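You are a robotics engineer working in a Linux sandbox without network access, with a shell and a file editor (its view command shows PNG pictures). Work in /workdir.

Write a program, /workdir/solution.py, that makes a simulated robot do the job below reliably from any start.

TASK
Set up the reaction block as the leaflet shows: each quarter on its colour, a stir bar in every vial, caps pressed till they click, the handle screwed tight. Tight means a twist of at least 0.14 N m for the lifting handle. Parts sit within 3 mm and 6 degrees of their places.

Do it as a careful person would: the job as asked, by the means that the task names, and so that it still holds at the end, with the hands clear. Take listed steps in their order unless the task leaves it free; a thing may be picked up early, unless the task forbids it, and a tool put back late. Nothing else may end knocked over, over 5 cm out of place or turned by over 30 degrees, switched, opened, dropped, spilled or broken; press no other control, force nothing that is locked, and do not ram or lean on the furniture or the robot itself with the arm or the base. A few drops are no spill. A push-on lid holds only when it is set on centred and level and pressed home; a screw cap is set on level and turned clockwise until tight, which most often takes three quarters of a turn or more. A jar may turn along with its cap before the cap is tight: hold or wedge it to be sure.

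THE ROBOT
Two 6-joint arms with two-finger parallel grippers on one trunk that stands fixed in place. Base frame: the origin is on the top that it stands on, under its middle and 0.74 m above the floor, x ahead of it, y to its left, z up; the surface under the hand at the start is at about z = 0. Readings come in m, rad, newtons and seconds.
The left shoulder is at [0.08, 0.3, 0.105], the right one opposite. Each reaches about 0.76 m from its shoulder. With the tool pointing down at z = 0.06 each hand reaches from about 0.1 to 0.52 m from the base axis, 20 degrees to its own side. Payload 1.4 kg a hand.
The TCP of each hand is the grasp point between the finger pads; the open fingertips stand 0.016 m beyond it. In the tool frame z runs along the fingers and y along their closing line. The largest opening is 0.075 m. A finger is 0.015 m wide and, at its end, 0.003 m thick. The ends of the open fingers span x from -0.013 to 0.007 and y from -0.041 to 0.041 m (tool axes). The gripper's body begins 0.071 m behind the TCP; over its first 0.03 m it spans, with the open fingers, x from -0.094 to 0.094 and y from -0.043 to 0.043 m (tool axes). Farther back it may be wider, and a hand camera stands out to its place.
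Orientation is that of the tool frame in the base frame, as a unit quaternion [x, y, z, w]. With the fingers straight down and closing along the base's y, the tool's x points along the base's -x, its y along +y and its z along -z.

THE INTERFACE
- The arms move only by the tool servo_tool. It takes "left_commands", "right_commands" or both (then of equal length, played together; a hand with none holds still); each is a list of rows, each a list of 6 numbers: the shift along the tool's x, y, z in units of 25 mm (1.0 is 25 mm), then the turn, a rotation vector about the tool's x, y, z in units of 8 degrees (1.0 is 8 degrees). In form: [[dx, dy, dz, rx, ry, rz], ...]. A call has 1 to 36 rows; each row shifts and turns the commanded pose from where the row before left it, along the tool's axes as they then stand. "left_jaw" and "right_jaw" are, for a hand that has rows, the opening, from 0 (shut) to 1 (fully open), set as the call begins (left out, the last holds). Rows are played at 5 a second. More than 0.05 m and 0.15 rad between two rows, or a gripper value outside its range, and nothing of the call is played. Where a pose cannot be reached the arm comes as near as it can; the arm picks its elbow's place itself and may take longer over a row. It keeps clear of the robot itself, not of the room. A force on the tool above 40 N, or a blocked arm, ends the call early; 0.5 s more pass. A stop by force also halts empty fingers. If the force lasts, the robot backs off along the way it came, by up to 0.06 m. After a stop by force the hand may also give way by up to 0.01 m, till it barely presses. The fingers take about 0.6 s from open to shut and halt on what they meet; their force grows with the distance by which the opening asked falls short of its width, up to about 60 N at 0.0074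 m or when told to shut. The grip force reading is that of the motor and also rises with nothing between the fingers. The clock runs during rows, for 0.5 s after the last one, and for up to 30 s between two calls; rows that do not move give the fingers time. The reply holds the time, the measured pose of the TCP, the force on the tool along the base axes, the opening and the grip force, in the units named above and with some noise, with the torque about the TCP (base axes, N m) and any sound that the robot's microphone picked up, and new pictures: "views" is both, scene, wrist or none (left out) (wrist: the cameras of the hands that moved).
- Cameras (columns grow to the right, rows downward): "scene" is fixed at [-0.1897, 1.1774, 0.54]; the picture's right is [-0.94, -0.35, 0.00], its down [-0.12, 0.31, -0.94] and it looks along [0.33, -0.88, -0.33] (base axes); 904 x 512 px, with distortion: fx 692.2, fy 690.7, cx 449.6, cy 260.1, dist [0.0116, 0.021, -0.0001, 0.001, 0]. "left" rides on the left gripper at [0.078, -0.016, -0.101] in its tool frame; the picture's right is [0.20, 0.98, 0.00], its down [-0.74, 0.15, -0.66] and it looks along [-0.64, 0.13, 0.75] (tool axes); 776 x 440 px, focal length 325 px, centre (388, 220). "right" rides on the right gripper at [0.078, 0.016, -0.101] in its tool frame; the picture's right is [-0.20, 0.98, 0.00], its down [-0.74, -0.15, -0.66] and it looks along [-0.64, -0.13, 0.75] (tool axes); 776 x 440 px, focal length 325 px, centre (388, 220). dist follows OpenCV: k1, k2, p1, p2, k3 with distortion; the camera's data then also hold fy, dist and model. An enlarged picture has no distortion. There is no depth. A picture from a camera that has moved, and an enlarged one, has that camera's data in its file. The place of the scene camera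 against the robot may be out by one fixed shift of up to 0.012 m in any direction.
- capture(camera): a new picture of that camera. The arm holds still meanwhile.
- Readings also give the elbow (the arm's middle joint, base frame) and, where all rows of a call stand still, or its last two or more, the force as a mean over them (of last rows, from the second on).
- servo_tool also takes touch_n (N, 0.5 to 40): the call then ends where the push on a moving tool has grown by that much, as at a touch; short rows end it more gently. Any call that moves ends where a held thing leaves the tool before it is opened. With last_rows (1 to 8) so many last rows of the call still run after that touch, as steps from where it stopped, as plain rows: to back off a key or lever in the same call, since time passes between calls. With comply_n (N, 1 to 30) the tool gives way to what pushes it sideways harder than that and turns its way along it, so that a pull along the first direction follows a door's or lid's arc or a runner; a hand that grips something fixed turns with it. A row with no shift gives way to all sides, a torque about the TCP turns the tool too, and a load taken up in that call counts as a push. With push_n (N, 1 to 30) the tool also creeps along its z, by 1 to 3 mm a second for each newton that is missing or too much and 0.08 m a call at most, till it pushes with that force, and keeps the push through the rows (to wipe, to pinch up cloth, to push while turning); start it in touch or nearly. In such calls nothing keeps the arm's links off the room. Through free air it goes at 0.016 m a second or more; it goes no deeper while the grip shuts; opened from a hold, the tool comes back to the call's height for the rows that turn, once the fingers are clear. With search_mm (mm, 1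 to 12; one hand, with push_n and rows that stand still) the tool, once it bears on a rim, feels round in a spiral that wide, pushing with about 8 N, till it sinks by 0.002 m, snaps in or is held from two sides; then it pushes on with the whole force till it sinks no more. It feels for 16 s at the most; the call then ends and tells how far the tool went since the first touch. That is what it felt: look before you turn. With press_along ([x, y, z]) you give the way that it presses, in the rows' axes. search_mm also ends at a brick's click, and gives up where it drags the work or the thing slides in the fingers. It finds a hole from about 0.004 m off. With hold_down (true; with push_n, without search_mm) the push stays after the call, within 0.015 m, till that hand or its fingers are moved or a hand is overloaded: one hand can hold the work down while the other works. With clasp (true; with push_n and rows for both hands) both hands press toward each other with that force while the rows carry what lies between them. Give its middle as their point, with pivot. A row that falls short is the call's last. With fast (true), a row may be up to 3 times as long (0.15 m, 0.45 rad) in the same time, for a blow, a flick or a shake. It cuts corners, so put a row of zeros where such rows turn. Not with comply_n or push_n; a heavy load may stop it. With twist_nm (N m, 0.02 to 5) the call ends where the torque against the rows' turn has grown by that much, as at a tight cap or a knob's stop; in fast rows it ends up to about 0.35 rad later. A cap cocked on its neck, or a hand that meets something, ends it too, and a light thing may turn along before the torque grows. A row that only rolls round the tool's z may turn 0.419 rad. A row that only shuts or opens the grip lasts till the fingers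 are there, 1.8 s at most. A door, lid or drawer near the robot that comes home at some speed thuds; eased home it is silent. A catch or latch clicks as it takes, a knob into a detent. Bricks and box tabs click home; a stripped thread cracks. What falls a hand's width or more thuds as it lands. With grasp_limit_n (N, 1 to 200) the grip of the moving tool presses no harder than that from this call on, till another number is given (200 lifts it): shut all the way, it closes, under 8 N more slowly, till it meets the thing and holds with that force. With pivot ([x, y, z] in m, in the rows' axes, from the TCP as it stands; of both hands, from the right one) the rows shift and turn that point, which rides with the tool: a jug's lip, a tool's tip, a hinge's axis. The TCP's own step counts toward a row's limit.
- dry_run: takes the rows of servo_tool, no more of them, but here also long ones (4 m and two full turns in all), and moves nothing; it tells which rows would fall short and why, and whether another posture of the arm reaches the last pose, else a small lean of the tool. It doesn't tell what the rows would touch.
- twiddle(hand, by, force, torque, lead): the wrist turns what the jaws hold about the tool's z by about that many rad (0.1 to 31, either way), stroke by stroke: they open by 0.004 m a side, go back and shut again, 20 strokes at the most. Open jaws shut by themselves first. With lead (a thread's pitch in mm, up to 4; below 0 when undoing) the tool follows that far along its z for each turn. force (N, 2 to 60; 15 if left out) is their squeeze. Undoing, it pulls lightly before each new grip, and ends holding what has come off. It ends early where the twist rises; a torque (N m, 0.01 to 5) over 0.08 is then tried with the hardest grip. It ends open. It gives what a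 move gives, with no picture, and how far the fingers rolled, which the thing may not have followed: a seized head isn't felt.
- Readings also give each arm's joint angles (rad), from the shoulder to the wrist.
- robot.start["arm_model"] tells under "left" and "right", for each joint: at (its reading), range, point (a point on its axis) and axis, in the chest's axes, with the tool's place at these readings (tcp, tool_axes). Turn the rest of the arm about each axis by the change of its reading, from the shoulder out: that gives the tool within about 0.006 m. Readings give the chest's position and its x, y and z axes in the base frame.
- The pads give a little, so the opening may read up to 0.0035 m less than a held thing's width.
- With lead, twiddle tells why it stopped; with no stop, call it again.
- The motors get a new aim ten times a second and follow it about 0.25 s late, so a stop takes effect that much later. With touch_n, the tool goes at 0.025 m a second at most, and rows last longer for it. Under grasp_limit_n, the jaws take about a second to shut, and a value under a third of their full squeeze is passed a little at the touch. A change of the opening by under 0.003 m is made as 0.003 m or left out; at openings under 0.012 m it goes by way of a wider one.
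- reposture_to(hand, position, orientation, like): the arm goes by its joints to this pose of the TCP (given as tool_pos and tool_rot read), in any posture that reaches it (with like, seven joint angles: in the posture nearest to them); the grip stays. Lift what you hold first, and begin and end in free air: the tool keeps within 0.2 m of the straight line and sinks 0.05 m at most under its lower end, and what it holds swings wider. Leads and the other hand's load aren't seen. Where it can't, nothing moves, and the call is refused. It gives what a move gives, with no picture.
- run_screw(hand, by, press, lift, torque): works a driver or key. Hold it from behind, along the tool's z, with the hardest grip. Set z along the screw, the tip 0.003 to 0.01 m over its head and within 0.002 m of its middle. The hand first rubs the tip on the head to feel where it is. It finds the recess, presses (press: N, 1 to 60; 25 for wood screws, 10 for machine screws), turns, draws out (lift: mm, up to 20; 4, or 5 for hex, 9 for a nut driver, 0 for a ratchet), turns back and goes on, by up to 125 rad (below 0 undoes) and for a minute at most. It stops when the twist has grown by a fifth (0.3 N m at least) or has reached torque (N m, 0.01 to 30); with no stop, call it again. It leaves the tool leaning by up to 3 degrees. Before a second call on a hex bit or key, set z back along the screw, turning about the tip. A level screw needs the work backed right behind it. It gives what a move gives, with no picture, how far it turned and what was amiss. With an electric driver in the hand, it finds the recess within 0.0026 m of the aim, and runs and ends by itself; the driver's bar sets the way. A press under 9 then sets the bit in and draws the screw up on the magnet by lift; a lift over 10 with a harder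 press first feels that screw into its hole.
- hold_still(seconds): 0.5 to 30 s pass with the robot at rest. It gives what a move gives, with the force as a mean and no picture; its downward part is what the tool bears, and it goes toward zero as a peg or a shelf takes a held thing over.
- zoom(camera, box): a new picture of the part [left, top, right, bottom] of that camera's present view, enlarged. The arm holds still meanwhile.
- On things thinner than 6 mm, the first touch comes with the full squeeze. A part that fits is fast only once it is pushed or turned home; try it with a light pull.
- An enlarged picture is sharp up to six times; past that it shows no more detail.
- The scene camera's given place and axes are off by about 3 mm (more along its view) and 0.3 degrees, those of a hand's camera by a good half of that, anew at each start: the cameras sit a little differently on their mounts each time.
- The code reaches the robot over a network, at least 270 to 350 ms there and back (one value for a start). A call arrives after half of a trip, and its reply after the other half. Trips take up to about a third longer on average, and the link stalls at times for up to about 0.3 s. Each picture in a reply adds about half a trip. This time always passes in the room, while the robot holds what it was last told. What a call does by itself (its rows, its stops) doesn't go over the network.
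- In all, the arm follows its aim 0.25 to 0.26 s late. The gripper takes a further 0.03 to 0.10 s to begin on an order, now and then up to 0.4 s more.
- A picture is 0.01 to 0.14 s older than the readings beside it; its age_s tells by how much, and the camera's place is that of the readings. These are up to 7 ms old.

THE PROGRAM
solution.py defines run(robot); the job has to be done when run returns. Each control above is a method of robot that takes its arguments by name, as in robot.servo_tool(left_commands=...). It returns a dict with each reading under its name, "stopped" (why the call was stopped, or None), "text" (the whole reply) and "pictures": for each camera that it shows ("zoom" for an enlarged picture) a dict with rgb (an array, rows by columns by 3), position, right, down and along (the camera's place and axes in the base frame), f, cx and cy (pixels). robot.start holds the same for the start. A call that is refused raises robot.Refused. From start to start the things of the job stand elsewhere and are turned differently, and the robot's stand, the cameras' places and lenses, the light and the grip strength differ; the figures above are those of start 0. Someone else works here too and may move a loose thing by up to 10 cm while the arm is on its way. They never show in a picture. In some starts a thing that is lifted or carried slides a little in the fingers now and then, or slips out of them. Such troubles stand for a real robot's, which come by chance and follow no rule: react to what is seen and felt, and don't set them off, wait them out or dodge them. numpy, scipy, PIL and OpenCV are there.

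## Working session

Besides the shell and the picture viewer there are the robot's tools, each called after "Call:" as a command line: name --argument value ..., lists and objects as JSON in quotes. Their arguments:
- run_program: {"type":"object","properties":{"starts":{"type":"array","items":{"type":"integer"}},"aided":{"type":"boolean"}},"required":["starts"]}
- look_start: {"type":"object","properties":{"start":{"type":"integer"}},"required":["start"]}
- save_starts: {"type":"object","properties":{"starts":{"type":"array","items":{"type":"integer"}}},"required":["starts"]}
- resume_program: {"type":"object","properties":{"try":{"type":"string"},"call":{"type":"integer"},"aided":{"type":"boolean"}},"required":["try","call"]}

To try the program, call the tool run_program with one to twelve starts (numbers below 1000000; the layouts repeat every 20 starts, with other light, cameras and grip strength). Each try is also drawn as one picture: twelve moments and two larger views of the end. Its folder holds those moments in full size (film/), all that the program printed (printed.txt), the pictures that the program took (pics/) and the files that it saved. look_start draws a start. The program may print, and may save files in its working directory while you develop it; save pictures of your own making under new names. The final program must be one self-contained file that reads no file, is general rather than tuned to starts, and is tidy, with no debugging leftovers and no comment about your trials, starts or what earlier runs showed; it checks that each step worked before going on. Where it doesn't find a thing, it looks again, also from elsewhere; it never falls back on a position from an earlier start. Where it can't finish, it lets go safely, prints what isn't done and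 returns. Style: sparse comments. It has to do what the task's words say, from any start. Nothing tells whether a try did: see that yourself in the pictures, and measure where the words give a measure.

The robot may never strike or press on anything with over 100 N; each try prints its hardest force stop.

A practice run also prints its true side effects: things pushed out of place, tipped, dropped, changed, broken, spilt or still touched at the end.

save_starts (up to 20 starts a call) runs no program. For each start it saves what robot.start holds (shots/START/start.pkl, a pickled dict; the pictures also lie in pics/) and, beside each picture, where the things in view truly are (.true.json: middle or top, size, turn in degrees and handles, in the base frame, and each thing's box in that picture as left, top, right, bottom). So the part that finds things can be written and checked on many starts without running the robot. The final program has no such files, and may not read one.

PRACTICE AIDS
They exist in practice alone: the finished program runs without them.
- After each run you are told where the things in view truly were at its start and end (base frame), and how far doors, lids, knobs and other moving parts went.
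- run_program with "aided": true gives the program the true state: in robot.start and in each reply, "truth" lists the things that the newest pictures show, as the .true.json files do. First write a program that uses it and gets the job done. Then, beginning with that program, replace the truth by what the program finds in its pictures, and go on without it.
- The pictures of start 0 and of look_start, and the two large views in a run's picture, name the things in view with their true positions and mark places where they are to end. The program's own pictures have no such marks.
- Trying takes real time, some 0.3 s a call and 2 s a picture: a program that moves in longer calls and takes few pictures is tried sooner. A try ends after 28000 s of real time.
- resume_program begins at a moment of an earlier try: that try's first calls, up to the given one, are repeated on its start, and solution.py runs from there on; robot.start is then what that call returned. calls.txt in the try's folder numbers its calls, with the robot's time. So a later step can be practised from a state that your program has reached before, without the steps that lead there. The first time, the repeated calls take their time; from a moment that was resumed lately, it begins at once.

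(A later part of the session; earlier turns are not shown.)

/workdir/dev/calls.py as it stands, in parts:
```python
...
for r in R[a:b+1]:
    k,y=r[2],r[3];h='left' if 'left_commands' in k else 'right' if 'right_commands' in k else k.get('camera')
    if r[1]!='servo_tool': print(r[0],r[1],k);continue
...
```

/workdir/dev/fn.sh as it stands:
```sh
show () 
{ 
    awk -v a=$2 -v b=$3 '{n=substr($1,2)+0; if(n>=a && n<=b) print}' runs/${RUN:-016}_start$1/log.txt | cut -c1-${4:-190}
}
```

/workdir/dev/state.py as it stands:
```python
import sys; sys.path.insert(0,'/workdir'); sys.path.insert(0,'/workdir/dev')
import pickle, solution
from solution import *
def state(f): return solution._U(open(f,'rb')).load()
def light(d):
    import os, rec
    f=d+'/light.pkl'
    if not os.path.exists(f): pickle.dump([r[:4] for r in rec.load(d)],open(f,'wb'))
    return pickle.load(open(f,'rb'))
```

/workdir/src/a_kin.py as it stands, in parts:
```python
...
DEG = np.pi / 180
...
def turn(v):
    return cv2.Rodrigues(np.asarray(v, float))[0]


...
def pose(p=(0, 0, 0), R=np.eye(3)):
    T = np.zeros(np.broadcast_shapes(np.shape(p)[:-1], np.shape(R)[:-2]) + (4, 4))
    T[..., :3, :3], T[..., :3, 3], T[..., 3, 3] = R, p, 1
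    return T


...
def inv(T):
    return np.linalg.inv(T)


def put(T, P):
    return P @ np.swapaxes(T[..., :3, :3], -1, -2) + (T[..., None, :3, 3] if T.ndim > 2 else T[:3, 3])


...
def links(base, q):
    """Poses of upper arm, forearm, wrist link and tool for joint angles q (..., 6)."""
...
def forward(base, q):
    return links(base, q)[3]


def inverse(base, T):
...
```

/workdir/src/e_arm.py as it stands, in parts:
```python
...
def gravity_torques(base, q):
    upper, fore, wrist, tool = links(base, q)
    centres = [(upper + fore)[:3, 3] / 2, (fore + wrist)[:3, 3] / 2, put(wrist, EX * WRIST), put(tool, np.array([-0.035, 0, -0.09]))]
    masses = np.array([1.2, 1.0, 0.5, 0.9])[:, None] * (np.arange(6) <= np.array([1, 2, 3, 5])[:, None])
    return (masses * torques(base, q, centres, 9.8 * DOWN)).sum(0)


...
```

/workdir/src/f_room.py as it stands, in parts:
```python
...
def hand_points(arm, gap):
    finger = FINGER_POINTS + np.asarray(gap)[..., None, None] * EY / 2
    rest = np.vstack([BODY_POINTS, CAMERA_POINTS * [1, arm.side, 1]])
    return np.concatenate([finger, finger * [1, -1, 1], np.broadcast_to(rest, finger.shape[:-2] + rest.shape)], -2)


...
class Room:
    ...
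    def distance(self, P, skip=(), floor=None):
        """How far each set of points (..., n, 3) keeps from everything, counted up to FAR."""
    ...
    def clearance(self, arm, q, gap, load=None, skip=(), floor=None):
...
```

```bash
cd /workdir; cat src/d_fit.py; cat src/g_find.py
```

```text
HUES = {"red": 0, "orange": 24, "yellow": 46, "green": 134, "blue": 222, "teal": 165}


def hsv(rgb):
    flat = np.asarray(rgb, np.float32).reshape(-1, 1, 3) / 255
    return cv2.cvtColor(flat, cv2.COLOR_RGB2HSV).reshape(np.shape(rgb))


def ramp(x, zero, one):
    return np.clip((x - zero) / (one - zero), 0, 1)


def likeness(rgb, paint):
    h, s, v = np.moveaxis(hsv(rgb), -1, 0)
    if paint in HUES:
        wide = 2.0 if paint in ("green", "blue") else 1.0
        return ramp(abs((h - HUES[paint] + 180) % 360 - 180), 16 * wide, 8 * wide) * ramp(s, 0.3, 0.45) * ramp(v, 0.03, 0.08)
    if paint == "white":
        return ramp(s, 0.3, 0.18) * ramp(v, 0.2, 0.35)
    if paint == "black":
        return ramp(v, 0.4, 0.25)
    return ramp(s, 0.5, 0.3)


def contrast(inner, outer, paint):
    """How much the step between two colours looks like the border of a face with that paint."""
    step = (inner - outer) / (40 + (inner + outer).mean(-1, keepdims=True) / 2)
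    lighter = step.mean(-1)
    size = abs(lighter) + 1.5 * norm(step - lighter[..., None])
    if paint == "label":
        return np.maximum(lighter, 0) / (abs(lighter) + 0.08) * likeness(inner, "white")
    if paint == "band":
        return size / (size + 0.12) * likeness(inner, "white") * (0.6 + 0.4 * (lighter > 0))
    if paint in ("rim", "fold", "fine"):
        beyond = likeness(outer, "orange")
        return size / (size + 0.15) * likeness(inner, "orange") * (1 - 0.7 * beyond if paint == "rim" else beyond)
    return size / (size + 0.15) * (0.7 if paint == "glass" else likeness(inner, paint))


def hidden(P, eye, blockers):
    way = unit(eye - P)
    out = np.zeros(len(P), bool)
    steps = np.r_[np.arange(0.0015, 0.07, 0.002), np.arange(0.07, 0.16, 0.004)]
    for shape, T in blockers:
        middle = put(T, shape.middle) - P
        near = np.flatnonzero(~out & (norm(np.cross(middle, way)) < shape.bound))
        if len(near):
            Q = put(inv(T), (P[near, None] + way[near, None] * steps[:, None]).reshape(-1, 3))
            out[near] = shape.hides(Q).reshape(len(near), -1).any(1)
    return out


class Trace:
    """The edges of one part that one view can show."""

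    def __init__(self, view, part, others=()):
        self.view, self.part = view, part
        T = part.pose_in(view)
        edges = part.shape.edges(put(inv(T), view.eye))
        P, along, inward = (np.concatenate([e[k] for e in edges]) for k in range(3))
        paint = np.concatenate([[e[3]] * len(e[0]) for e in edges])
        keep = view.open_at(view.pixel(put(T, P))) & ((paint != "fine") | (view.f > 2500 * norm(view.eye - T[:3, 3])))
        keep[keep] = ~hidden(put(T, P[keep]), view.eye, [(p.shape, p.pose_in(view)) for p in {part, *others}])
        self.P, self.along, self.inward, self.paint = P[keep], along[keep], inward[keep], paint[keep]

    def project(self):
        view, T = self.view, self.part.pose_in(self.view)
        self.world = put(T, self.P)
        self.uv = view.pixel(self.world)
        self.scale = view.f / np.maximum(put(view.back, self.world)[:, 2], 0.02)

    def orient(self):
        self.project()
        view, T = self.view, self.part.pose_in(self.view)
        self.tangent = unit(view.pixel(put(T, self.P + 1e-4 * self.along)) - self.uv)
        normal = self.tangent[:, ::-1] * [1, -1]
        side = ((view.pixel(put(T, self.P + 1e-4 * self.inward)) - self.uv) * normal).sum(1)
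        self.normal = normal * np.where(side < 0, -1, 1)[:, None]

    def border(self, inner, outer):
        """How much each pair of colours looks like the two sides of its edge."""
        strength = np.zeros(inner.shape[:-1])
        for paint in set(self.paint):
            i = self.paint == paint
            strength[i] = contrast(inner[i], outer[i], paint)
        return strength

    def votes(self, shifts):
        """How much of the outline fits after each of these shifts in the picture."""
        sides = [self.uv[:, None] + shifts + (self.normal * self.scale[:, None] * d)[:, None] for d in (0.001, -0.001)]
        strength = self.border(*(np.float32(self.view.pick(self.view.smooth, uv)) for uv in sides))
        return (strength * self.view.open_at(sides[0]) * self.view.open_at(sides[1])).sum(0)

    def search(self, reach):
        self.orient()
        view, width = self.view, np.maximum(reach * self.scale, 1.5)
        k = np.arange(-10, 11)
        step = np.maximum(width / 5, 0.7)
        spots = self.uv[:, None] + self.normal[:, None] * (step[:, None] * k)[..., None]
        colours = sum(view.sample(spots + self.tangent[:, None] * t) for t in (-2, 0, 2)) / 3
        strength = self.border(colours[:, 2:], colours[:, :-2]) * view.open_at(spots[:, 2:]) * view.open_at(spots[:, :-2])
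        slope = norm(colours[:, 2:] - colours[:, :-2]) + 1e-3
        peak = (slope[:, 1:-1] >= slope[:, 2:]) & (slope[:, 1:-1] >= slope[:, :-2])
        strength = strength[:, 1:-1] * peak
        best = (strength * np.exp(-0.5 * (step[:, None] * k[2:-2] / width[:, None]) ** 2)).argmax(1)
        rows = np.arange(len(best))
        a, b, c = (slope[rows, best + j] for j in range(3))
        offset = step * (k[2:-2][best] + np.clip((a - c) / np.minimum(2 * (a + c - 2 * b), -1e-6), -0.5, 0.5))
        self.found, self.strength = self.uv + self.normal * offset[:, None], strength[rows, best]

    def misfit(self):
        """Distances (m) from the edges found, and the directions in which they were measured."""
        self.project()
        view = self.view
        lean = -((self.uv - view.centre) * self.normal).sum(1) / view.f
        return ((self.found - self.uv) * self.normal).sum(1) / self.scale, np.c_[self.normal, lean] @ view.cam[:3, :3].T

    def agreement(self):
        error = self.misfit()[0]
        return ramp(self.strength, 0.08, 0.3) * (abs(error) < 0.0004 + 0.7 / self.scale)


def best_shift(views, parts, others, span, axes=np.eye(3), steps=21):
    """The shift of the parts, up to span each way, with which their outlines as a whole fit the pictures best, and its score."""
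    shifts, score = grid(*[np.linspace(-span, span, steps)] * len(axes)) @ axes, 0
    for view in views:
        traces = [t for t in (Trace(view, part, [*parts, *others]) for part in parts) if len(t.P)]
        for t in traces:
            t.orient()
            middle, step = t.world.mean(0), span / (0.6 * steps) * t.scale.mean()
            moves = np.round((view.pixel(middle + shifts) - view.pixel(middle)) / step) @ [1, 1j]
            cells, index = np.unique(moves, return_inverse=True)
            score = score + t.votes(np.c_[cells.real, cells.imag] * step)[index] / (sum(len(t.P) for t in traces) + 5)
    score = score - 0.06 * (norm(shifts) / span) ** 2
    return shifts[score.argmax()], score.max()


def agreement(traces):
    """How many points of these traces lie on an edge, as a share, and how many there are."""
    votes = np.concatenate([t.agreement() for t in traces] + [[]])
    return votes.sum() / (len(votes) + 3), len(votes)


def closeness(views):
    """A finer measure than agreement, for choosing between fits that both agree."""
    votes = np.concatenate([t.strength * np.exp(-0.5 * (t.misfit()[0] / (0.0001 + 0.5 / t.scale)) ** 2) for v in views for t in v.traces] + [[]])
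    return votes.sum() / (len(votes) + 30)


def lever(direction, P, origin):
    return np.c_[direction, np.cross(P - origin, direction)]


def adjust(views, parts, others=(), reach=0.004, loose=(0.0007, 0.15 * DEG)):
    """Moves parts and cameras, each as far as its doubt allows, till model edges lie on picture edges."""
    things = [*parts, *views]
    slot = {t: slice(6 * k, 6 * k + 6) for k, t in enumerate(things)}
    prior = np.zeros((6 * len(things),) * 2)
    for t in things:
        prior[slot[t], slot[t]] = np.linalg.inv(t.doubt) if t in parts else np.diag(np.repeat(loose, 3) ** -2.0)
    x = np.concatenate([t.strayed() for t in things])
    traces = []
    for k, width in enumerate(np.geomspace(reach, 0.0003, 7)):
        if k in (0, 2, 4):
            traces = [t for t in (Trace(v, p, [*parts, *others]) for v in views for p in parts) if len(t.P)]
        for t in traces:
            t.search(width)
        for shrink in (1.0, 0.6, 0.4):
            H, g = prior.copy(), -prior @ x
            for t in traces:
                error, direction = t.misfit()
                noise = np.hypot(0.0002, 0.6 / t.scale)
                weight = t.strength / (noise ** 2 + (width / 4) ** 2) / (1 + (error / (shrink * width + noise)) ** 2) ** 2
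                J = np.zeros((len(error), len(x)))
                J[:, slot[t.part]] = lever(direction, t.world, t.part.pose_in(t.view)[:3, 3])
                if t.part.holder is not t.view.arm:
                    J[:, slot[t.view]] = -lever(direction, t.world, t.view.eye)
                H += J.T @ (J * weight[:, None])
                g += J.T @ (weight * error)
            d = np.linalg.solve(H, g)
            x += d
            for t in things:
                t.nudge(d[slot[t]])
    spread = np.linalg.inv(H)
    for p in parts:
        p.match, p.points = agreement(t for t in traces if t.part is p)
    for v in views:
        v.spread, v.traces = spread[slot[v], slot[v]], [t for t in traces if t.view is v]
def outlines(view, paint):
    mask = np.uint8((likeness(view.smooth, paint) > 0.5) & view.free)
    return [c[:, 0].astype(float) for c in cv2.findContours(mask, cv2.RETR_EXTERNAL, cv2.CHAIN_APPROX_NONE)[0] if len(c) >= 16]


def find_dots(view):
    """The holder's pose from three or four of its colour dots, with their places in its frame and in the picture."""
    options = []
    for paint, angle in QUADRANT.items():
        options.append([None])
        for outline in outlines(view, paint):
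            P = np.float32(view.at_height(outline, FLOOR)[:, :2])
            centre, r = cv2.minEnclosingCircle(P)
            if 0.009 < r < 0.02 and cv2.contourArea(P) > 0.45 * np.pi * r * r:
                options[-1].append((0.036 * np.exp(1j * (angle + np.pi / 4)), complex(*centre)))
    best = (0.009, None)
    for dots in itertools.product(*options):
        if sum(d is not None for d in dots) >= 3:
            own, seen = np.array([d for d in dots if d]).T
            spin, centre = np.polyfit(own, seen, 1)
            error = abs(own * spin + centre - seen).max() + 0.003 * (4 - len(own))
            if error < best[0] and 0.72 < abs(spin) < 1.35:
                own, seen = (np.c_[z.real, z.imag, [FLOOR] * len(z)] for z in (own, seen))
                best = error, (pose([centre.real, centre.imag, 0], about(2, np.angle(spin))), own, view.pixel(seen))
    return best[1]


def measure_camera(view, stirrer):
    """Places the view's camera against the holder, however far it was off. Tells whether that worked."""
    found = find_dots(view)
    if found is None:
        return False
    P, start = put(stirrer.T, found[1]), view.cam

    def misfit(x):
        view.place(nudged(start, x))
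        return np.r_[(view.pixel(P) - found[2]).ravel() / (0.004 * view.f), x / np.repeat([0.02, 0.07], 3)]

    view.place(nudged(start, least_squares(misfit, np.zeros(6), x_scale=0.01).x))
    for reach in (0.004, 0.0015):
        adjust([view], [stirrer], reach=reach, loose=(0.02, 0.1))
    return stirrer.match > 0.55 and stirrer.points > 80


def tones(rgb):
    """Lightness, warmth and greenness, on scales on which a change of light is a mere shift."""
    logs = np.log(np.asarray(rgb, np.float32) + 6)
    return logs @ np.array([[0.3, 1, -0.5], [0.5, 0, 1], [0.2, -1, -0.5]], np.float32)


def paint_map(view, paint):
    if paint in HUES:
        return likeness(view.smooth, paint)
    light, warmth, green = np.moveaxis(tones(view.smooth), -1, 0)
    tint = abs(warmth) + abs(green)
    usual = np.median(light[view.free])
    if paint == "black":
        return ramp(light - usual, -0.45, -0.85) * ramp(tint, 0.45, 0.3)
    pale = light - 1.2 * tint
    k = int(view.f * (0.06 if paint == "label" else 0.17)) | 1
    return ramp(cv2.morphologyEx(pale, cv2.MORPH_TOPHAT, np.ones((k, k), np.uint8)), 0.1, 0.4) * ramp(tint, 0.3, 0.18)


def hulls(part):
    if isinstance(part.shape, Stirrer):
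        bodies = [grid((-0.125, 0.081), (-0.08, 0.08), (0, 0.045)), barrel(0.07, [EZ * 0.05, EZ * RIM])]
    elif isinstance(part.shape, Ring):
        P = np.stack([spots(r, z, 16) for r in (Ring.inner, Ring.outer + 0.001) for z in (0, Ring.height)], 1)
        bodies = np.concatenate([P, np.roll(P, 1, 0)], 1)
    else:
        bodies = [skin(part.shape)]
    return [put(part.T, P) for P in bodies]


def floor_map(view, parts):
    """The pixels that neither the hand nor one of these parts takes up."""
    return view.free & ~view.cover(P for part in parts for P in hulls(part))


def sight(view, known, paint):
    """Where a paint may be looked for, where it is seen, and what speaks against a part's border."""
    floor, like = floor_map(view, known), paint_map(view, paint)
    if paint == "orange":
        floor |= (like > 0.5) & floor_map(view, [p for p in known if p.shape.paint == paint])
    return view, floor, like, like + 3 * ramp(hsv(view.smooth)[..., 1], 0.45, 0.6) if paint == "label" else like


def shown(view, P):
    uv = view.pixel(P)
    return np.flatnonzero((norm(P - view.eye) < 0.5) & view.inside(uv, -0.06 * view.f))


def paint_scores(shape, poses, sights, quick=False):
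    inner, outer = shape.stencil()
    inner, sums = inner[::max(1, len(inner) // 4)] if quick else inner, np.zeros((4, len(poses)))
    for view, floor, like, against in sights:
        i = shown(view, put(poses, shape.middle[None])[:, 0])
        weight = (0.25 / norm(poses[i, :3, 3] - view.eye)) ** 2
        uv = view.pixel(put(poses[i], inner))
        ok = view.inside(uv) & view.pick(floor, uv)
        sums[:2, i] += weight * [(view.pick(like, uv) * ok).mean(1), ok.mean(1)]
        if not quick:
            uv, low = (view.pixel(put(poses[i], outer - EZ * z)) for z in (0, shape.drop))
            ok = view.inside(uv) & view.inside(low) & view.pick(floor, uv) & view.pick(floor, low)
            sums[2:, i] += weight * [(np.minimum(view.pick(against, uv), view.pick(against, low)) * ok).mean(1), ok.mean(1)]
    return (sums[0] / (sums[1] + 0.15) - (0 if quick else (sums[2] + 0.1) / (sums[3] + 0.2)))


def glass_map(view, floor):
    """Glass is a little greener than any blend of table, board and paper. Strong colours tell nothing."""
    light, warmth, green = np.moveaxis(tones(cv2.GaussianBlur(np.float32(view.smooth), (0, 0), view.f / 270)), -1, 0)
    green = green - 0.14 * warmth + 0.014 * light
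    plain = floor & (abs(warmth) < 0.5) & (light > 3.7)
    green -= np.median(green[plain]) if plain.any() else 0
    plain &= (green > -0.035) & (green < 0.075)
    coarse = np.uint8(np.where(plain, green, 0)[::4, ::4] * 1000 + 100.5)
    usual = cv2.resize(cv2.medianBlur(coarse, int(view.f / 12) | 1), light.shape[::-1]) / np.float32(1000) - 0.1
    known = cv2.erode(np.uint8(plain), np.ones((5, 5)))
    return np.stack([ramp(green - usual, 0.003, 0.018) * known, known, light], -1)


VIAL_BODY = np.vstack([heading(np.array([-0.6, 0, 0.6])) * 0.012 + EZ * z for z in (0.008, 0.016, 0.024, 0.032, 0.056)])
VIAL_BESIDE = np.vstack([grid([0], (-0.018, 0.018), (0.006, 0.018, 0.03, 0.044, 0.056)), grid([-0.015], (-0.006, 0.006), [0.068]),
                         grid([0.015], (-0.006, 0.006), [-0.006])])
VIAL_BAND = np.vstack([heading(np.array([-0.6, 0, 0.6])) * 0.0138 + EZ * z for z in (0.043, 0.032, 0.054)])


def vial_scores(shape, poses, sights, quick=False):
    sums = np.zeros((6, len(poses)))
    for view, glass in sights:
        i = shown(view, put(poses, shape.middle[None])[:, 0])
        way, axis = unit(view.eye - poses[i, :3, 3]), poses[i, :3, 2]
        side = unit(np.cross(axis, way))
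        facing = pose(poses[i, :3, 3], np.stack([np.cross(side, axis), side, axis], -1))
        steep = (way * axis).sum(1)
        flipped = facing @ pose(R=about(2, np.pi * (steep < 0)))
        weight = (0.25 / norm(poses[i, :3, 3] - view.eye)) ** 2 * ramp(abs(steep), 1, 0.8)

        def read(frames, P):
            uv = view.pixel(put(frames, P))
            return view.pick(glass, uv) * view.inside(uv)[..., None]

        sums[:2, i] += weight * read(facing, VIAL_BODY[[4, 10]] if quick else VIAL_BODY)[..., :2].mean(1).T
        if not quick:
            sums[2:4, i] += weight * read(flipped, VIAL_BESIDE)[..., :2].mean(1).T
            band = read(facing, VIAL_BAND).reshape(-1, 3, 3, 3)
            step = band[:, :1, :, 2] - band[:, 1:, :, 2]
            weight = weight * band[..., 1].mean((1, 2)) ** 2 
            sums[4:, i] += weight * [np.clip(step.min(1) * 5, -0.5, 1).mean(1), np.ones(len(i))]
    return sums[0] / (sums[1] + 0.4) - sums[2] / (sums[3] + 0.1) + 0.4 * sums[4] / (sums[5] + 0.3)


def find_leaflet(views, stirrer):
    """The longest straight border between the table and something paler behind the stirrer."""
    P = grid(np.arange(0.08, 0.4, 0.003) + stirrer.T[0, 3], np.arange(-0.62, 0.62, 0.006), [0])
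    sums = np.zeros((2, len(P)), np.float32)
    for view in views:
        floor = floor_map(view, [stirrer])
        near, far = view.pixel(P - EX * 0.007), view.pixel(P + [0.004, 0, 0.006])
        ok = view.open_at(near) & view.open_at(far) & view.pick(floor, near) & (norm(P - view.eye) < 0.5)
        step = tones(view.pick(view.smooth, far[ok])) - tones(view.pick(view.smooth, near[ok]))
        sums[:, ok] += [ramp(step[:, 1], -0.04, -0.12) * ramp(step[:, 0], -0.15, 0), np.ones(len(step))]
    rows = len(np.unique(P[:, 0]))
    border, best = (sums[0] / (sums[1] + 0.3)).reshape(rows, -1), (0.25, None)
    for slope in np.arange(-0.2, 0.21, 0.015):
        kernel = np.zeros((41, 71), np.float32)
        kernel[np.round(20 - 2 * slope * np.arange(-35, 36)).astype(int), np.arange(71)] = 1 / 71
        score = cv2.filter2D(border, -1, kernel, borderType=cv2.BORDER_CONSTANT).ravel()
        if score.max() > best[0]:
            best = score.max(), Part(Leaflet(), pose(P[score.argmax()], about(2, slope)))
    return best[1]


def level_map(views, known):
    """For each cell of the floor grid: how far round it table or board is bare, and its height."""
    sums = np.zeros((3, len(FLOOR_GRID)))
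    for view in views:
        i = shown(view, FLOOR_GRID)
        uv = view.pixel(FLOOR_GRID[i] + 0.003 * EZ)
        light, warmth, green = np.moveaxis(tones(view.smooth), -1, 0)
        usual = cv2.medianBlur(np.uint8(light * 40), int(view.f / 12) | 1) / 40
        rough = (abs(light - usual) > 0.22) | (abs(warmth) > 0.55) | (abs(green) > 0.12) | (light < 3.4)
        weight = (view.inside(uv) & view.pick(floor_map(view, known), uv)) * (0.25 / norm(FLOOR_GRID[i] - view.eye)) ** 4
        sums[:, i] += weight * [view.pick(warmth, uv), view.pick(rough, uv), np.ones(len(i))]
    sheet = lambda a: a.reshape(len(np.unique(FLOOR_GRID[:, 0])), -1)
    away = lambda cells: cv2.distanceTransform(np.pad(np.uint8(~sheet(cells)), 1), cv2.DIST_L2, 5)[1:-1, 1:-1].ravel() * 0.004
    seen, (warmth, rough) = sums[2] > 0.02, sums[:2] / (sums[2] + 1e-9)
    barred = (seen & (rough > 0.4)) | (away(seen) > 0.035)
    warm = warmth > np.percentile(warmth[seen & ~barred], [12, 80]).mean()
    warm = away(seen & warm) < away(seen & ~warm)
    table, board = away(barred | ~warm), away(barred | warm)
    return np.maximum(table, board), 0.006 * (board > table)


def peaks(poses, scores, shape, least, most, apart=0):
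    ends = put(poses, shape.middle + np.outer((-1, 1), EX) * (0.02 if isinstance(shape, Quarter) else 0))
    out = []
    while len(out) < most and len(scores) and scores.max() > least:
        k = scores.argmax()
        out.append((scores[k], poses[k]))
        scores = np.where(norm(ends - ends[k]).max(1) < (apart or np.clip(shape.bound, 0.016, 0.022 if shape.opaque else 0.03)), -9, scores)
    return out


def guesses(shape, views, known, places):
    """Likely poses of such a part, with its middle over one of the places."""
    turned = lambda poses, turns: (poses[:, None] @ turns).reshape(-1, 4, 4)
    if isinstance(shape, Vial):
        sights = [(v, glass_map(v, floor_map(v, known))) for v in views]
        low = places[vial_scores(shape, pose(places - 0.006 * EZ - 0.01 * EX), sights, True) > 0.2]
        sets = pose(places), turned(pose(low), spins(12) @ pose([-0.02, 0, 0.012], about(1, np.pi / 2)))
        sets = [poses[vial_scores(shape, poses, sights, True) > 0.15] for poses in sets]
        return [peak for poses in sets for peak in peaks(poses, vial_scores(shape, poses, sights), shape, 0.22, 7)]
    sights = [sight(v, known, shape.paint) for v in views]
    poses = pose(places + EZ * (0.012 if isinstance(shape, Bar) else 0))
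    poses = poses[paint_scores(shape, poses, sights, True) > 0.2]
    if not shape.symmetric:
        poses = turned(poses, spins(20, 180) if isinstance(shape, Bar) else spins(6))
    return peaks(poses, paint_scores(shape, poses, sights), shape, 0.2, 2 * shape.count + (3 if isinstance(shape, Quarter) else 1))


def refine(part, views, known, reach=0.004):
    """Fits the part to the nearest views that show it, and leaves these as they were."""
    middle = put(part.T, part.shape.middle)
    views = sorted((v for v in views if v.open_at(v.pixel(middle))), key=lambda v: norm(v.eye - middle) / v.f)[:4]
    cameras = [v.cam for v in views]
    adjust(views, [part], [p for p in known if norm(p.T[:3, 3] - middle) < 0.25], reach, (0.001, 0.2 * DEG))
    for view, cam in zip(views, cameras):
        view.place(cam)


def overlap(a, b):
    return a.shape.distance(put(inv(a.T) @ b.T, skin(b.shape))).min() < -0.003 or norm(a.middle - b.middle) < 0.012


def detect(shape, views, known, places):
    """Parts of that shape that the views show, the surest first."""
    found, kept = [], []
    for score, T in guesses(shape, views, known, places):
        part = Part(shape, T)
        refine(part, views, known)
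        part.score = score + part.match
        found.append(part)
    for part in sorted(found, key=lambda p: -p.score):
        if part.match > 0.42 and part.score > shape.least and not any(overlap(other, part) for other in kept + known):
            kept.append(part)
    return kept


def patches(shape, views, known, centre):
    """Points near the centre, at any height, round which all views show the part's paint."""
    span, size = np.arange(-0.16, 0.161, 0.005), 0.006 if isinstance(shape, Ring) else 0.4 * shape.outer
    P = centre * [1, 1, 0] + grid(span, span, np.arange(0.005, 0.14, 0.007))
    sums = np.zeros((2, len(P)))
    for view in views:
        like = paint_map(view, shape.paint) * floor_map(view, [p for p in known if p.shape.paint == shape.paint or shape.paint not in HUES])
        like = cv2.GaussianBlur(np.float32(like), (0, 0), size * view.f / 0.27)
        for offset in spots(0.071, 0, 12) if isinstance(shape, Ring) else [0]:
            uv = view.pixel(P + offset)
            sums += view.open_at(uv) * [np.sqrt(view.pick(like, uv)), np.ones(len(P))]
    return [T[:3, 3] for _, T in peaks(pose(P), sums[0] / (sums[1] + 0.3 * sums[1].max()), shape, 0.2, 3, 0.025)]


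def fallen(shape, views, known, centre):
    """The part that the views show best near the centre, however it lies and whatever it lies on."""
    turns = [S @ pose(R=about(1, tilt * DEG) @ about(2, spin * DEG)) for tilt, spin in [(0, 0), *shape.lies]
             for S in spins(360 if shape.symmetric and tilt % 180 == 0 else 30 if isinstance(shape, Ring) else 12)]
    tries, best = [], (0, None)
    for point, T in itertools.product(patches(shape, views, known, centre), turns):
        T = pose(point) @ T @ pose((shape.drop / 2 - shape.height) * EZ)
        shift, score = best_shift(views, [Part(shape, T)], (), 0.012, steps=9)
        tries.append((score, shifted(T, shift)))
    upright = [t for t in tries if t[1][2, 2] > 0.99]
    for _, T in [t for some, n in ((tries, 8), (upright, 2)) for t in sorted(some, key=lambda t: -t[0])[:n]]:
        part = Part(shape, T)
        for reach in (0.006, 0.003):
            part.doubt = moved_doubt(doubts(0.006, 12 * DEG), np.eye(3), part.T[:3, 3] - part.middle)
            refine(part, views, known, reach)
        if part.match > 0.5 and not any(overlap(other, part) for other in known):
            best = max(best, ((part.match - 0.4) * part.points, part), key=lambda b: b[0])
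    return best[1]


def holder_guess(view, centre, paints):
    """The pose near the centre at which the holder's dots, or the quarters on them, fit their colours best."""
    span = np.arange(-0.12, 0.121, 0.004)
    poses = (centre @ pose(grid(span, span, [0]))[:, None] @ pose(R=about(2, np.arange(-40, 41, 4) * DEG))).reshape(-1, 4, 4)
    score = np.zeros(len(poses))
    for colour in QUADRANT:
        inner, outer = spots(0.009, 0, 8), spots(0.017, 0, 8)
        if colour in paints:
            inner, outer = Quarter(colour).stencil()[0], spots(0.011, Quarter.height - 0.002, 6)
        like = likeness(view.smooth, colour) * (hsv(view.smooth)[..., 2] > 0.25)
        for P, weight in ((inner[::1 + len(inner) // 12], 1), (outer, -0.5)):
            uv = view.pixel(put(poses @ quadrant(colour), P))
            score += weight * (view.pick(like, uv) * view.open_at(uv)).mean(1)
    return poses[score.argmax()]
```

```bash
cd /workdir; source dev/fn.sh; show 39 395 430 220; ls runs/016_start39 runs/016_start39/film runs/016_start39/state; cat rec.py; cat dev/rv.py
```

```text
[395 890 cpu77] inspect Bar 0.4872 [ -2.126  -1.342  -1.827   2.175  -1.429 -77.545] TR [nan nan nan] tilt -1/0
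[397 892 cpu77] inspect Bar 0.6618 [-0.678  0.864  1.37  12.444 -1.067 33.465] TR [nan nan nan] tilt -1/1
[399 896 cpu77] at grasp [-0.894 -0.16  -0.546] [-0.894 -0.16  -0.546] [ 0.4   2.    2.5  -0.04  0.04 -0.05]
[400 898 cpu77] gap 0.0171 0.018
[403 908 cpu78] align 0.7756 693 cam [-3.864  1.152 -1.794 -1.336 -2.689  3.535]
[403 908 cpu78] held 0 0 [0. 0. 0. 0. 0. 0.] TR [nan nan nan] tilt -1/6
[406 912 cpu79] align 0.7098 386 cam [ 1.523 -0.432  0.253 -0.589 -1.906 -2.738]
[406 912 cpu79] held 0 0 [0. 0. 0. 0. 0. 0.] TR [nan nan nan] tilt -1/0
[406 912 cpu79] line up 0 [ 2.107 -1.132  0.142] [0.105 0.078 0.397]
[408 914 cpu79] align 0.7196 356 cam [ 0.411  0.006  0.391  0.852  0.181 -0.865]
[408 914 cpu79] held 0 0 [0. 0. 0. 0. 0. 0.] TR [nan nan nan] tilt -1/0
[408 914 cpu79] line up 1 [ 1.263 -1.15  -0.121] [0.127 0.058 0.121]
[411 918 cpu79] bar over [ 0.102  0.331 -0.839]
[416 932 cpu80] align 0.8236 485 cam [ 0.583 -0.109  3.034  3.542 -2.331 -1.688]
[416 932 cpu80] floor points 293 0.9908
[416 932 cpu80] bar 0.4979 None
[416 932 cpu80] PLAN Bar label 1.0625 right [ 224.824 -256.426   15.948] tilt 15.0  [210.511 -62.27  148.449]
[417 936 cpu81] STOPPED stopped in row 12 (right hand): the force on the tool passed its limit at 46 N (the readings are from after the stop); the command
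[417 936 cpu81] TROUBLE the arm fell short
[417 936 cpu81] PLAN Bar label 1.0843 right [ 221.016 -398.324   16.513] tilt 15.0  [210.511 -62.27  148.449]
[419 940 cpu81] inspect Bar 0.1362 [  9.794  13.899   0.466   1.042  -0.074 -23.769] TR [nan nan nan] tilt -1/0
[422 943 cpu81] seek 0 (array([ 0.234, -0.435,  0.017]), np.float64(1.2898549157131434), np.float64(0.85)) None
[422 943 cpu81] TROUBLE a part was not where it had been
[422 943 cpu81] PLAN Bar label 1.1148 right [ 233.951 -434.917   16.993] tilt 15.0  [210.511 -62.27  148.449]
[423 946 cpu81] TROUBLE the arm fell short
[423 946 cpu82] PLAN Bar label 1.2211 right [ 233.951 -434.917   16.993] tilt 30.0  [210.511 -62.27  148.449]
[425 948 cpu82] inspect Bar 0.7949 [ -2.05    1.547   1.981  -2.407  -0.159 -63.362] TR [nan nan nan] tilt -1/1
[427 951 cpu82] inspect Bar 0.6216 [ 0.155 -0.095 -0.698  0.698  0.021  5.092] TR [nan nan nan] tilt -1/1
runs/016_start39:
calls.txt
film
film.png
light.pkl
log.txt
pics
printed.txt
rec.pkl
shot
solution.py
state

runs/016_start39/film:
00_0s.png
01_42s.png
02_70s.png
03_124s.png
04_178s.png
05_256s.png
06_317s.png
07_446s.png
08_569s.png
09_785s.png
10_918s.png
11_1066s.png

runs/016_start39/state:
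0056.pkl
0077.pkl
0100.pkl
0126.pkl
0148.pkl
0186.pkl
0253.pkl
0276.pkl
0303.pkl
0326.pkl
0370.pkl
0393.pkl
0416.pkl
import pickle, cv2, numpy as np
def load(d):
    out=[]
    with open(d+'/rec.pkl','rb') as f:
        while True:
            try: out.append(pickle.load(f))
            except (EOFError,pickle.UnpicklingError): break
    return out
def rgb(p): return cv2.imdecode(p['png'],1)[...,::-1].copy()
def sheet(ims,out='view/m.png',cols=2,w=776,labels=None):
    ims=[cv2.resize(i,(w,int(i.shape[0]*w/i.shape[1])),interpolation=cv2.INTER_AREA if i.shape[1]>w else cv2.INTER_CUBIC) for i in ims]
    h=max(i.shape[0] for i in ims);M=np.zeros((h*((len(ims)+cols-1)//cols),w*cols,3),np.uint8)
    for k,i in enumerate(ims):
        i=np.ascontiguousarray(i)
        if labels: cv2.putText(i,str(labels[k]),(4,16),0,0.5,(255,255,0),1,cv2.LINE_AA)
        M[(k//cols)*h:(k//cols)*h+i.shape[0],(k%cols)*w:(k%cols+1)*w]=i
    cv2.imwrite(out,M[...,::-1])
if __name__=='__main__':
    import sys
    R=load(sys.argv[1]);ims=[];lab=[]
    for a in sys.argv[4:]:
        for n in (range(int(a.split('-')[0]),int(a.split('-')[1])+1) if '-' in a else [int(a)]):
            for c,p in R[n][4].items(): ims.append(rgb(p));lab.append('%d %s'%(n,c))
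    sheet(ims,cols=int(sys.argv[2]),w=int(sys.argv[3]),labels=lab)
from state import *
import rec,glob,functools
solution.log=solution.shot=solution.dump=lambda *a:None
@functools.lru_cache(3)
def R(d): return rec.load(d)
def at(d,n,later=False):
    """job state from the checkpoint before (or after) call n, with the view of call n"""
    fs=sorted(glob.glob(d+'/state/*.pkl'));ks=[int(f[-8:-4]) for f in fs]
    k=min(k for k in ks if k>=n) if later else max(k for k in ks if k<n)
    c=state(fs[ks.index(k)])
    for r in R(d)[max(0,n-25):n+1]:
        if 'left_tool_pos' in r[3]:
            for a in c.arms: a.read(r[3])
    r=R(d)[n];arm=c.arms[r[2]['camera']=='right'];p=dict(next(iter(r[4].values())));p['rgb']=rec.rgb(p)
    return c,arm,View(p,arm),r[3].get('truth')
def draw(v,items,scale=1,im=None):
    im=cv2.resize(v.smooth,None,fx=scale,fy=scale,interpolation=cv2.INTER_CUBIC) if im is None else im
    for P,col in items:
        for uv in (v.pixel(P)+.5)*scale-.5: cv2.circle(im,tuple(np.round(np.clip(uv,-999,9999)*16).astype(int)),16,col,-1,cv2.LINE_AA,4)
    return im
```

```bash
cd /workdir; cat > dev/t39.py <<'E'
from state import *
solution.log=solution.shot=lambda *a:None
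np.set_printoptions(precision=3,suppress=True,linewidth=200)
d='../runs/016_start39'
c=state(d+'/state/0416.pkl');L=light(d)
arm=c.arms[1]
r=L[417];print(r[3]['text'])
rows=np.array(r[2]['right_commands']);print(len(rows),r[2].keys())
T=forward(arm.base,arm.command);qs=[arm.command]
for row in rows:
    T=T@pose(row[:3]*.025,turn(row[3:]*8*DEG));qs.append(inverse(arm.base,T))
qs=np.array(qs)
print('params',arm.params[:6]/DEG,'drift',arm.drift/DEG)
for k,q in enumerate(qs):
    qt=q+arm.params[:6]+arm.params[6:12]*gravity_torques(arm.base,q)
    upper,fore,wrist,tool=links(arm.base,qt)
    H=put(tool,hand_points(arm,.075))
    ds=[(p.shape.distance(put(inv(p.T),H)).min(),type(p.shape).__name__) for p in c.parts]
    print(k,q,tool[:3,3],c.clearance(arm,qt,.075),min(ds))
for p in c.parts+c.fixtures: print(type(p.shape).__name__,p.T[:3,3])
E
cd dev; python3 t39.py
```

```text
clock: 936.3
left_tool_pos: [0.2139, 0.43, 0.2108]
left_tool_rot: [-0.336, 0.928, 0.037, 0.158]
left_force: [1.0, 0.7, 0.0]
left_wrist_torque: [-0.03, 0.01, -0.01]
left_finger_gap: 0.0409
left_grasp_force: 0.1
left_joint angles: [-0.738, -0.33, 0.0, 1.744, 1.407, 1.518, -0.035]
left_elbow: [0.0121, 0.2561, 0.355]
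right_tool_pos: [0.2529, -0.12, 0.1948]
right_tool_rot: [0.187, 0.947, 0.247, -0.09]
right_force: [0.9, 1.9, 5.0]
right_wrist_torque: [-0.81, 0.36, 0.17]
right_finger_gap: 0.0278
right_grasp_force: 49.5
right_joint angles: [0.326, -0.068, 0.0, 1.752, 1.356, 1.049, 0.742]
right_elbow: [0.0619, -0.2989, 0.3682]
right joints allow a turn about the tool's z of: [1.396, -2.967]
chest position: [0.0002, -0.0001, 0.1049]
chest axes: [[1.0, 0.0, 0.0], [0.0, 1.0, -0.0001], [0.0, 0.0001, 1.0]]
stops so far: 1, the hardest at 46 N
stopped in row 12 (right hand): the force on the tool passed its limit at 46 N (the readings are from after the stop); the commanded pose is now the measured one
14 dict_keys(['right_commands', 'right_jaw'])
params [-1.893  0.262  0.074  2.659  2.244 -1.215] drift [ 0.273  0.016 -0.361  0.214 -0.304  0.355]
0 [0.685 0.128 1.552 1.379 0.33  1.411] [ 0.241 -0.036  0.182] 0.019402744712132346 (np.float64(0.01940274471213236), 'Handle')
1 [0.656 0.069 1.552 1.391 0.33  1.411] [ 0.242 -0.046  0.198] 0.02126328860204659 (np.float64(0.021263288602046612), 'Handle')
2 [ 0.598 -0.004  1.552  1.391  0.33   1.411] [ 0.25  -0.061  0.218] 0.029583813539621417 (np.float64(0.028655048354568294), 'Handle')
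3 [ 0.526 -0.094  1.552  1.391  0.33   1.411] [ 0.257 -0.081  0.242] 0.03 (np.float64(0.04225362587273898), 'Handle')
4 [ 0.474 -0.133  1.574  1.385  0.308  1.343] [ 0.261 -0.098  0.244] 0.03 (np.float64(0.059018058539109595), 'Handle')
5 [ 0.446 -0.089  1.62   1.367  0.276  1.226] [ 0.268 -0.11   0.216] 0.03 (np.float64(0.04982018353768788), 'Handle')
6 [ 0.419 -0.068  1.666  1.35   0.243  1.109] [ 0.271 -0.124  0.195] 0.03 (np.float64(0.04850408409971061), 'Vial')
7 [ 0.391 -0.046  1.712  1.333  0.211  0.993] [ 0.272 -0.14   0.174] 0.03 (np.float64(0.0298457659110791), 'Vial')
8 [ 0.363 -0.025  1.758  1.316  0.179  0.876] [ 0.271 -0.156  0.155] 0.03 (np.float64(0.03900048710288349), 'Quarter')
9 [ 0.336 -0.003  1.804  1.298  0.146  0.759] [ 0.269 -0.172  0.137] 0.03 (np.float64(0.03168612606763602), 'Ring')
10 [0.308 0.019 1.85  1.281 0.114 0.642] [ 0.265 -0.19   0.119] 0.03 (np.float64(0.040439799889619404), 'Ring')
11 [0.28  0.04  1.896 1.264 0.081 0.525] [ 0.26  -0.207  0.103] 0.03 (np.float64(0.043680735105863226), 'Stirrer')
12 [0.268 0.05  1.917 1.256 0.067 0.472] [ 0.258 -0.215  0.096] 0.03 (np.float64(0.05013466176577717), 'Stirrer')
13 [0.262 0.054 1.926 1.253 0.06  0.449] [ 0.256 -0.219  0.094] 0.03 (np.float64(0.05258028750702172), 'Stirrer')
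14 [0.26  0.056 1.93  1.251 0.058 0.439] [ 0.256 -0.22   0.092] 0.03 (np.float64(0.05318361705366757), 'Stirrer')
Stirrer [ 0.237 -0.038  0.001]
Leaflet [ 0.467 -0.026  0.   ]
Ring [ 0.237 -0.037  0.067]
Quarter [ 0.265 -0.013  0.073]
Quarter [ 0.213 -0.009  0.073]
Quarter [ 0.209 -0.062  0.073]
Quarter [ 0.261 -0.065  0.073]
Handle [ 0.237 -0.038  0.107]
Cap [ 0.312 -0.186  0.002]
Cap [ 0.27  -0.273  0.002]
Cap [ 0.18  -0.446  0.002]
Cap [ 0.177 -0.336  0.004]
Probe [0.315 0.108 0.005]
Vial [ 0.265 -0.013  0.078]
Vial [ 0.261 -0.065  0.078]
Vial [ 0.21  -0.062  0.078]
Vial [ 0.214 -0.009  0.078]
Bar [ 0.225 -0.256  0.016]
Bar [ 0.214 -0.009  0.083]
Bar [ 0.265 -0.013  0.083]
Bar [ 0.221 -0.398  0.017]
Post [0. 0. 0.]
Post [0. 0. 0.]
Post [ 0.06 -0.3   0.  ]
Post [0.06 0.3  0.  ]
Post [0.324 0.144 0.003]
Post [0.315 0.108 0.005]
```

View /workdir/runs/016_start39/film/10_918s.png

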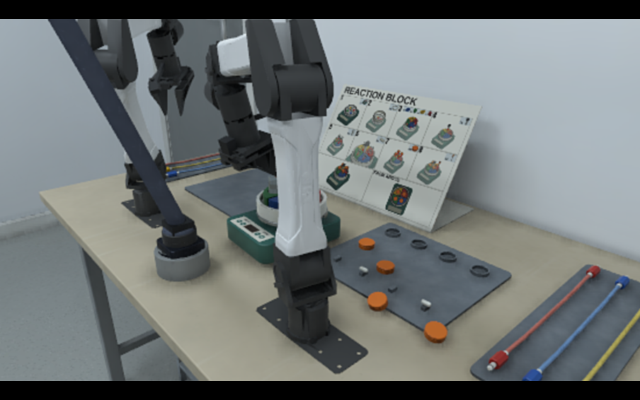

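```bash
cd /workdir; source dev/fn.sh; show 20 445 545 200 | grep -v -E "align|held 0"; echo; show 38 455 530 200 | grep -v -E "align|held 0"
```

```text
[447 993 cpu70] floor points 293 1.7956
[447 993 cpu70] bar 0.5251 None
[447 993 cpu70] PLAN Bar label 2.6749 right [ 192.525 -347.641   19.028] tilt 30.0  [225.983  -5.088 147.124]
[449 997 cpu70] inspect Bar 0.5806 [ -0.769   1.351   3.828  11.36   -1.775 -90.685] TR [nan nan nan] tilt -1/0
[451 1000 cpu70] inspect Bar 0.6 [-0.329  0.596  2.749 12.605  0.214 67.162] TR [nan nan nan] tilt -1/1
[454 1005 cpu70] at grasp [-0.322  0.328  0.713] [-0.322  0.328  0.713] [ 0.    0.5   3.6   0.06  0.11 -0.05]
[455 1007 cpu70] gap 0.0 0.018
[457 1010 cpu70] TROUBLE the grip failed
[457 1010 cpu71] PLAN Bar label 3.6958 right [ 191.427 -345.694   25.605] tilt 30.0  [225.983  -5.088 147.124]
[459 1012 cpu71] inspect Bar 0.4046 [ -3.938   5.416  -0.358  -3.056   0.092 -11.16 ] TR [nan nan nan] tilt -1/1
[460 1012 cpu71] TROUBLE a part was not where it had been
[494 1079 cpu73] PLAN Bar label 5.3993 right [ 189.875 -330.441   11.481] tilt 7.5 relay [ 300.  -156.     9.5]
[496 1083 cpu73] inspect Bar 0.6944 [ 0.981  0.652 -2.822 -0.622  0.362 64.747] TR [nan nan nan] tilt -1/1
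[498 1086 cpu73] inspect Bar 0.8393 [ -0.441   0.136   1.037  -1.329   0.915 -55.333] TR [nan nan nan] tilt -1/1
[500 1089 cpu73] at grasp [ 2.244 -0.136  6.266] [ 2.244 -0.136  6.266] [ 3.4  -2.5   9.2  -0.11  0.   -0.01]
[502 1092 cpu73] TROUBLE the grip failed
[502 1092 cpu74] PLAN Bar label 6.3176 right [ 190.415 -329.654    9.696] tilt 7.5 relay [ 300.  -156.     9.5]
[504 1094 cpu74] inspect Bar 0.7429 [ -1.809   0.284   0.979  -7.075   5.595 -38.246] TR [nan nan nan] tilt -1/2
[508 1100 cpu74] at grasp [1.941 0.891 5.543] [2.293 0.34  5.365] [ 4.2   0.3  10.   -0.19  0.03  0.05]
[510 1103 cpu74] TROUBLE the grip failed
[510 1103 cpu74] PLAN Bar label 6.902 right [ 188.606 -329.37    10.675] tilt 7.5 relay [ 300.  -156.     9.5]
[512 1105 cpu74] inspect Bar 0.7429 [ 0.336  0.479  0.271 -7.968  6.807 -7.428] TR [nan nan nan] tilt -1/2
[518 1114 cpu74] at grasp [ 1.24  -0.62   4.786] [ 0.847 -0.409  4.72 ] [ 0.1   0.7  10.2  -0.29 -0.12  0.  ]
[520 1117 cpu74] TROUBLE the grip failed
[520 1117 cpu75] PLAN Bar label 7.999 right [ 188.942 -328.89    10.946] tilt 0.0 relay [ 300.  -156.     9.5]
[522 1119 cpu75] inspect Bar 0.8571 [ 2.887 -1.607 -1.484 -3.64   2.874  2.413] TR [nan nan nan] tilt -1/2
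[526 1126 cpu75] at grasp [-0.659  1.001  5.436] [-0.429  0.348  5.355] [ 1.6   0.3  10.6  -0.16  0.04 -0.08]
[528 1129 cpu75] TROUBLE the grip failed
[528 1129 cpu76] PLAN Bar label 8.7689 right [ 191.829 -330.498    9.462] tilt 0.0 relay [ 300.  -156.     9.5]
[530 1130 cpu76] inspect Bar 0.8571 [-2.407  0.299 -0.359 -4.509  4.453 -3.014] TR [nan nan nan] tilt -1/3
[535 1138 cpu76] at grasp [-0.504  0.701  5.651] [-0.447  0.984  5.652] [ 0.4  -0.8  13.3  -0.15 -0.01  0.05]
[537 1141 cpu76] TROUBLE the grip failed
[537 1141 cpu76] PLAN Bar label 9.7352 right [ 189.422 -330.199    9.103] tilt 0.0 relay [ 300.  -156.     9.5]
[539 1142 cpu76] inspect Bar 0.7735 [  0.357   0.695  -1.28  -14.214   9.945 134.457] TR [nan nan nan] tilt -1/4
[539 1142 cpu76] TROUBLE a part had shifted
[539 1142 cpu77] PLAN Bar label inf left [ 189.779 -329.504    7.822] tilt 37.5  [225.983  -5.088 147.124]
[539 1142 cpu77] Traceback (most recent call last):
[541 1147 cpu77] DONE

[455 992 cpu67] put down 0.006 [-0.208 -0.639  3.569] [-0.2   0.1   6.2   0.03  0.02  0.09]
[458 996 cpu67] PLAN Bar label 1.7635 left [196.  -64.    3.5] tilt 22.5  [326.989 131.147 142.851]
[461 1006 cpu68] inspect Bar 0.6316 [-5.623  0.224 -3.067 -1.679 -0.931 10.805] TR [nan nan nan] tilt -1/0
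[463 1009 cpu68] inspect Bar 0.6388 [ -0.103   1.065  -0.804  -0.48   -0.952 100.175] TR [nan nan nan] tilt -1/0
[467 1015 cpu68] at grasp [1.488 0.774 4.178] [1.541 0.704 4.178] [ 3.5   1.    5.7   0.19 -0.07 -0.03]
[469 1018 cpu68] TROUBLE the grip failed
[469 1018 cpu68] PLAN Bar label 2.1729 left [190.273 -62.711  -0.371] tilt 15.0  [326.989 131.147 142.851]
[471 1025 cpu68] inspect Bar 0.6685 [-0.093  2.082 -1.421 -6.278 -5.515 74.924] TR [nan nan nan] tilt -1/1
[476 1033 cpu68] at grasp [-1.807 -1.611  5.168] [-1.742 -1.729  4.59 ] [-1.6  -6.2   7.4   0.05  0.13  0.11]
[478 1036 cpu68] TROUBLE the grip failed
[478 1036 cpu68] PLAN Bar label 4.444 right [190.181 -60.629  -1.792] tilt 7.5 relay [168.   48.    3.5]
[481 1048 cpu69] inspect Bar 0.6 [   2.286   -0.673    0.435   10.807    7.124 -167.585] TR [nan nan nan] tilt -1/0
[483 1051 cpu69] inspect Bar 0.6389 [ 1.388  1.125 -0.424  9.458  6.856 17.054] TR [nan nan nan] tilt -1/1
[487 1057 cpu69] at grasp [-0.44  -0.168  4.034] [-0.13  -0.45   4.054] [-1.5  -0.2   6.9  -0.18 -0.1  -0.06]
[489 1060 cpu69] TROUBLE the grip failed
[489 1060 cpu69] PLAN Bar label 4.5687 left [193.855 -60.176  -1.781] tilt 7.5 relay [168.   48.    3.5]
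[492 1070 cpu70] inspect Bar 0.8333 [ -2.027  -1.584   0.707  -1.82   -1.269 -26.669] TR [nan nan nan] tilt -1/1
[494 1073 cpu70] inspect Bar 0.6286 [-0.409  0.334 -0.468  2.604  1.756 10.458] TR [nan nan nan] tilt -1/1
[500 1082 cpu70] at grasp [-0.393 -1.277  3.898] [ 0.081 -0.664  3.88 ] [-0.1  -3.5   6.9  -0.02 -0.12  0.02]
[501 1084 cpu70] gap 0.0172 0.018
[504 1092 cpu70] in hand 0 0 TR [nan nan nan] tilt -1/1
[507 1098 cpu70] put down 0.003 [ 0.21   0.277 -0.675] [ 0.6  -0.7   1.7   0.03  0.   -0.06]
[508 1099 cpu70] put down 0.006 [0.093 0.603 2.106] [ 0.2  -0.8   5.9   0.05  0.02 -0.07]
[509 1100 cpu70] put down 0.009 [0.257 0.147 5.088] [-0.2  -1.9   6.4   0.08  0.01 -0.07]
[512 1104 cpu70] PLAN Bar label 1.7869 left [168.   48.    3.5] tilt 22.5  [326.989 131.147 142.851]
[514 1107 cpu71] inspect Bar 0.6944 [ 0.279  3.236 -3.887 -2.018 -3.513 98.409] TR [nan nan nan] tilt -1/0
[518 1113 cpu71] at grasp [-0.407 -1.007  4.514] [-0.435 -0.994  4.514] [-1.3  -5.7   7.2   0.01  0.16  0.04]
[520 1116 cpu71] TROUBLE the grip failed
[520 1116 cpu71] PLAN Bar label 2.8565 left [168.279  51.236  -0.387] tilt 22.5  [326.989 131.147 142.851]
[522 1118 cpu71] inspect Bar 0.6667 [-0.126 -0.259 -0.785 -0.756 -1.873  7.906] TR [nan nan nan] tilt -1/0
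[527 1125 cpu71] at grasp [-1.491 -2.082  5.   ] [-1.583 -1.565  5.073] [-1.7  -3.6   8.    0.01  0.14  0.07]
[529 1128 cpu71] TROUBLE the grip failed
[529 1128 cpu71] PLAN Bar label 3.7862 left [168.153  50.977  -1.173] tilt 22.5  [326.989 131.147 142.851]
```

```bash
cd /workdir; for s in 20 21 23 25 32 33 34 35 36 37 38 39; do echo "== $s"; grep -E -A4 "PLAN Bar" runs/016_start$s/log.txt | grep -E "gap|at grasp" | awk '{ if ($4=="gap") printf "%s g%s | ", $1,$5 }'; echo; done
```

```text
== 20
[378 g0.0172 | [402 g0.0174 | [428 g0.0174 | [455 g0.0 | 
== 21
[400 g0.0172 | [421 g0.0172 | [441 g0.0174 | [464 g0.0174 | 
== 23

== 25
[412 g0.0174 | [439 g0.0174 | [467 g0.017 | [489 g0.017 | 
== 32
[506 g0.0172 | [529 g0.0174 | [556 g0.0172 | [596 g0.0172 | 
== 33
[345 g0.0174 | [368 g0.0171 | [390 g0.0171 | [422 g0.0171 | 
== 34
[353 g0.0173 | [376 g0.0173 | [398 g0.0173 | [421 g0.0173 | 
== 35
[380 g0.0173 | [405 g0.0173 | [424 g0.0173 | [439 g0.0171 | [461 g0.0171 | [476 g0.0173 | [532 g0.0173 | [589 g0.0173 | 
== 36
[387 g0.0174 | [407 g0.0172 | [432 g0.0174 | [455 g0.0172 | 
== 37
[467 g0.0173 | [490 g0.0173 | [516 g0.0177 | [546 g0.0175 | 
== 38
[379 g0.0174 | [399 g0.0172 | [420 g0.0174 | [448 g0.0172 | [501 g0.0172 | [555 g0.0172 | 
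== 39
[377 g0.0174 | [400 g0.0171 | [446 g0.0174 | 
```

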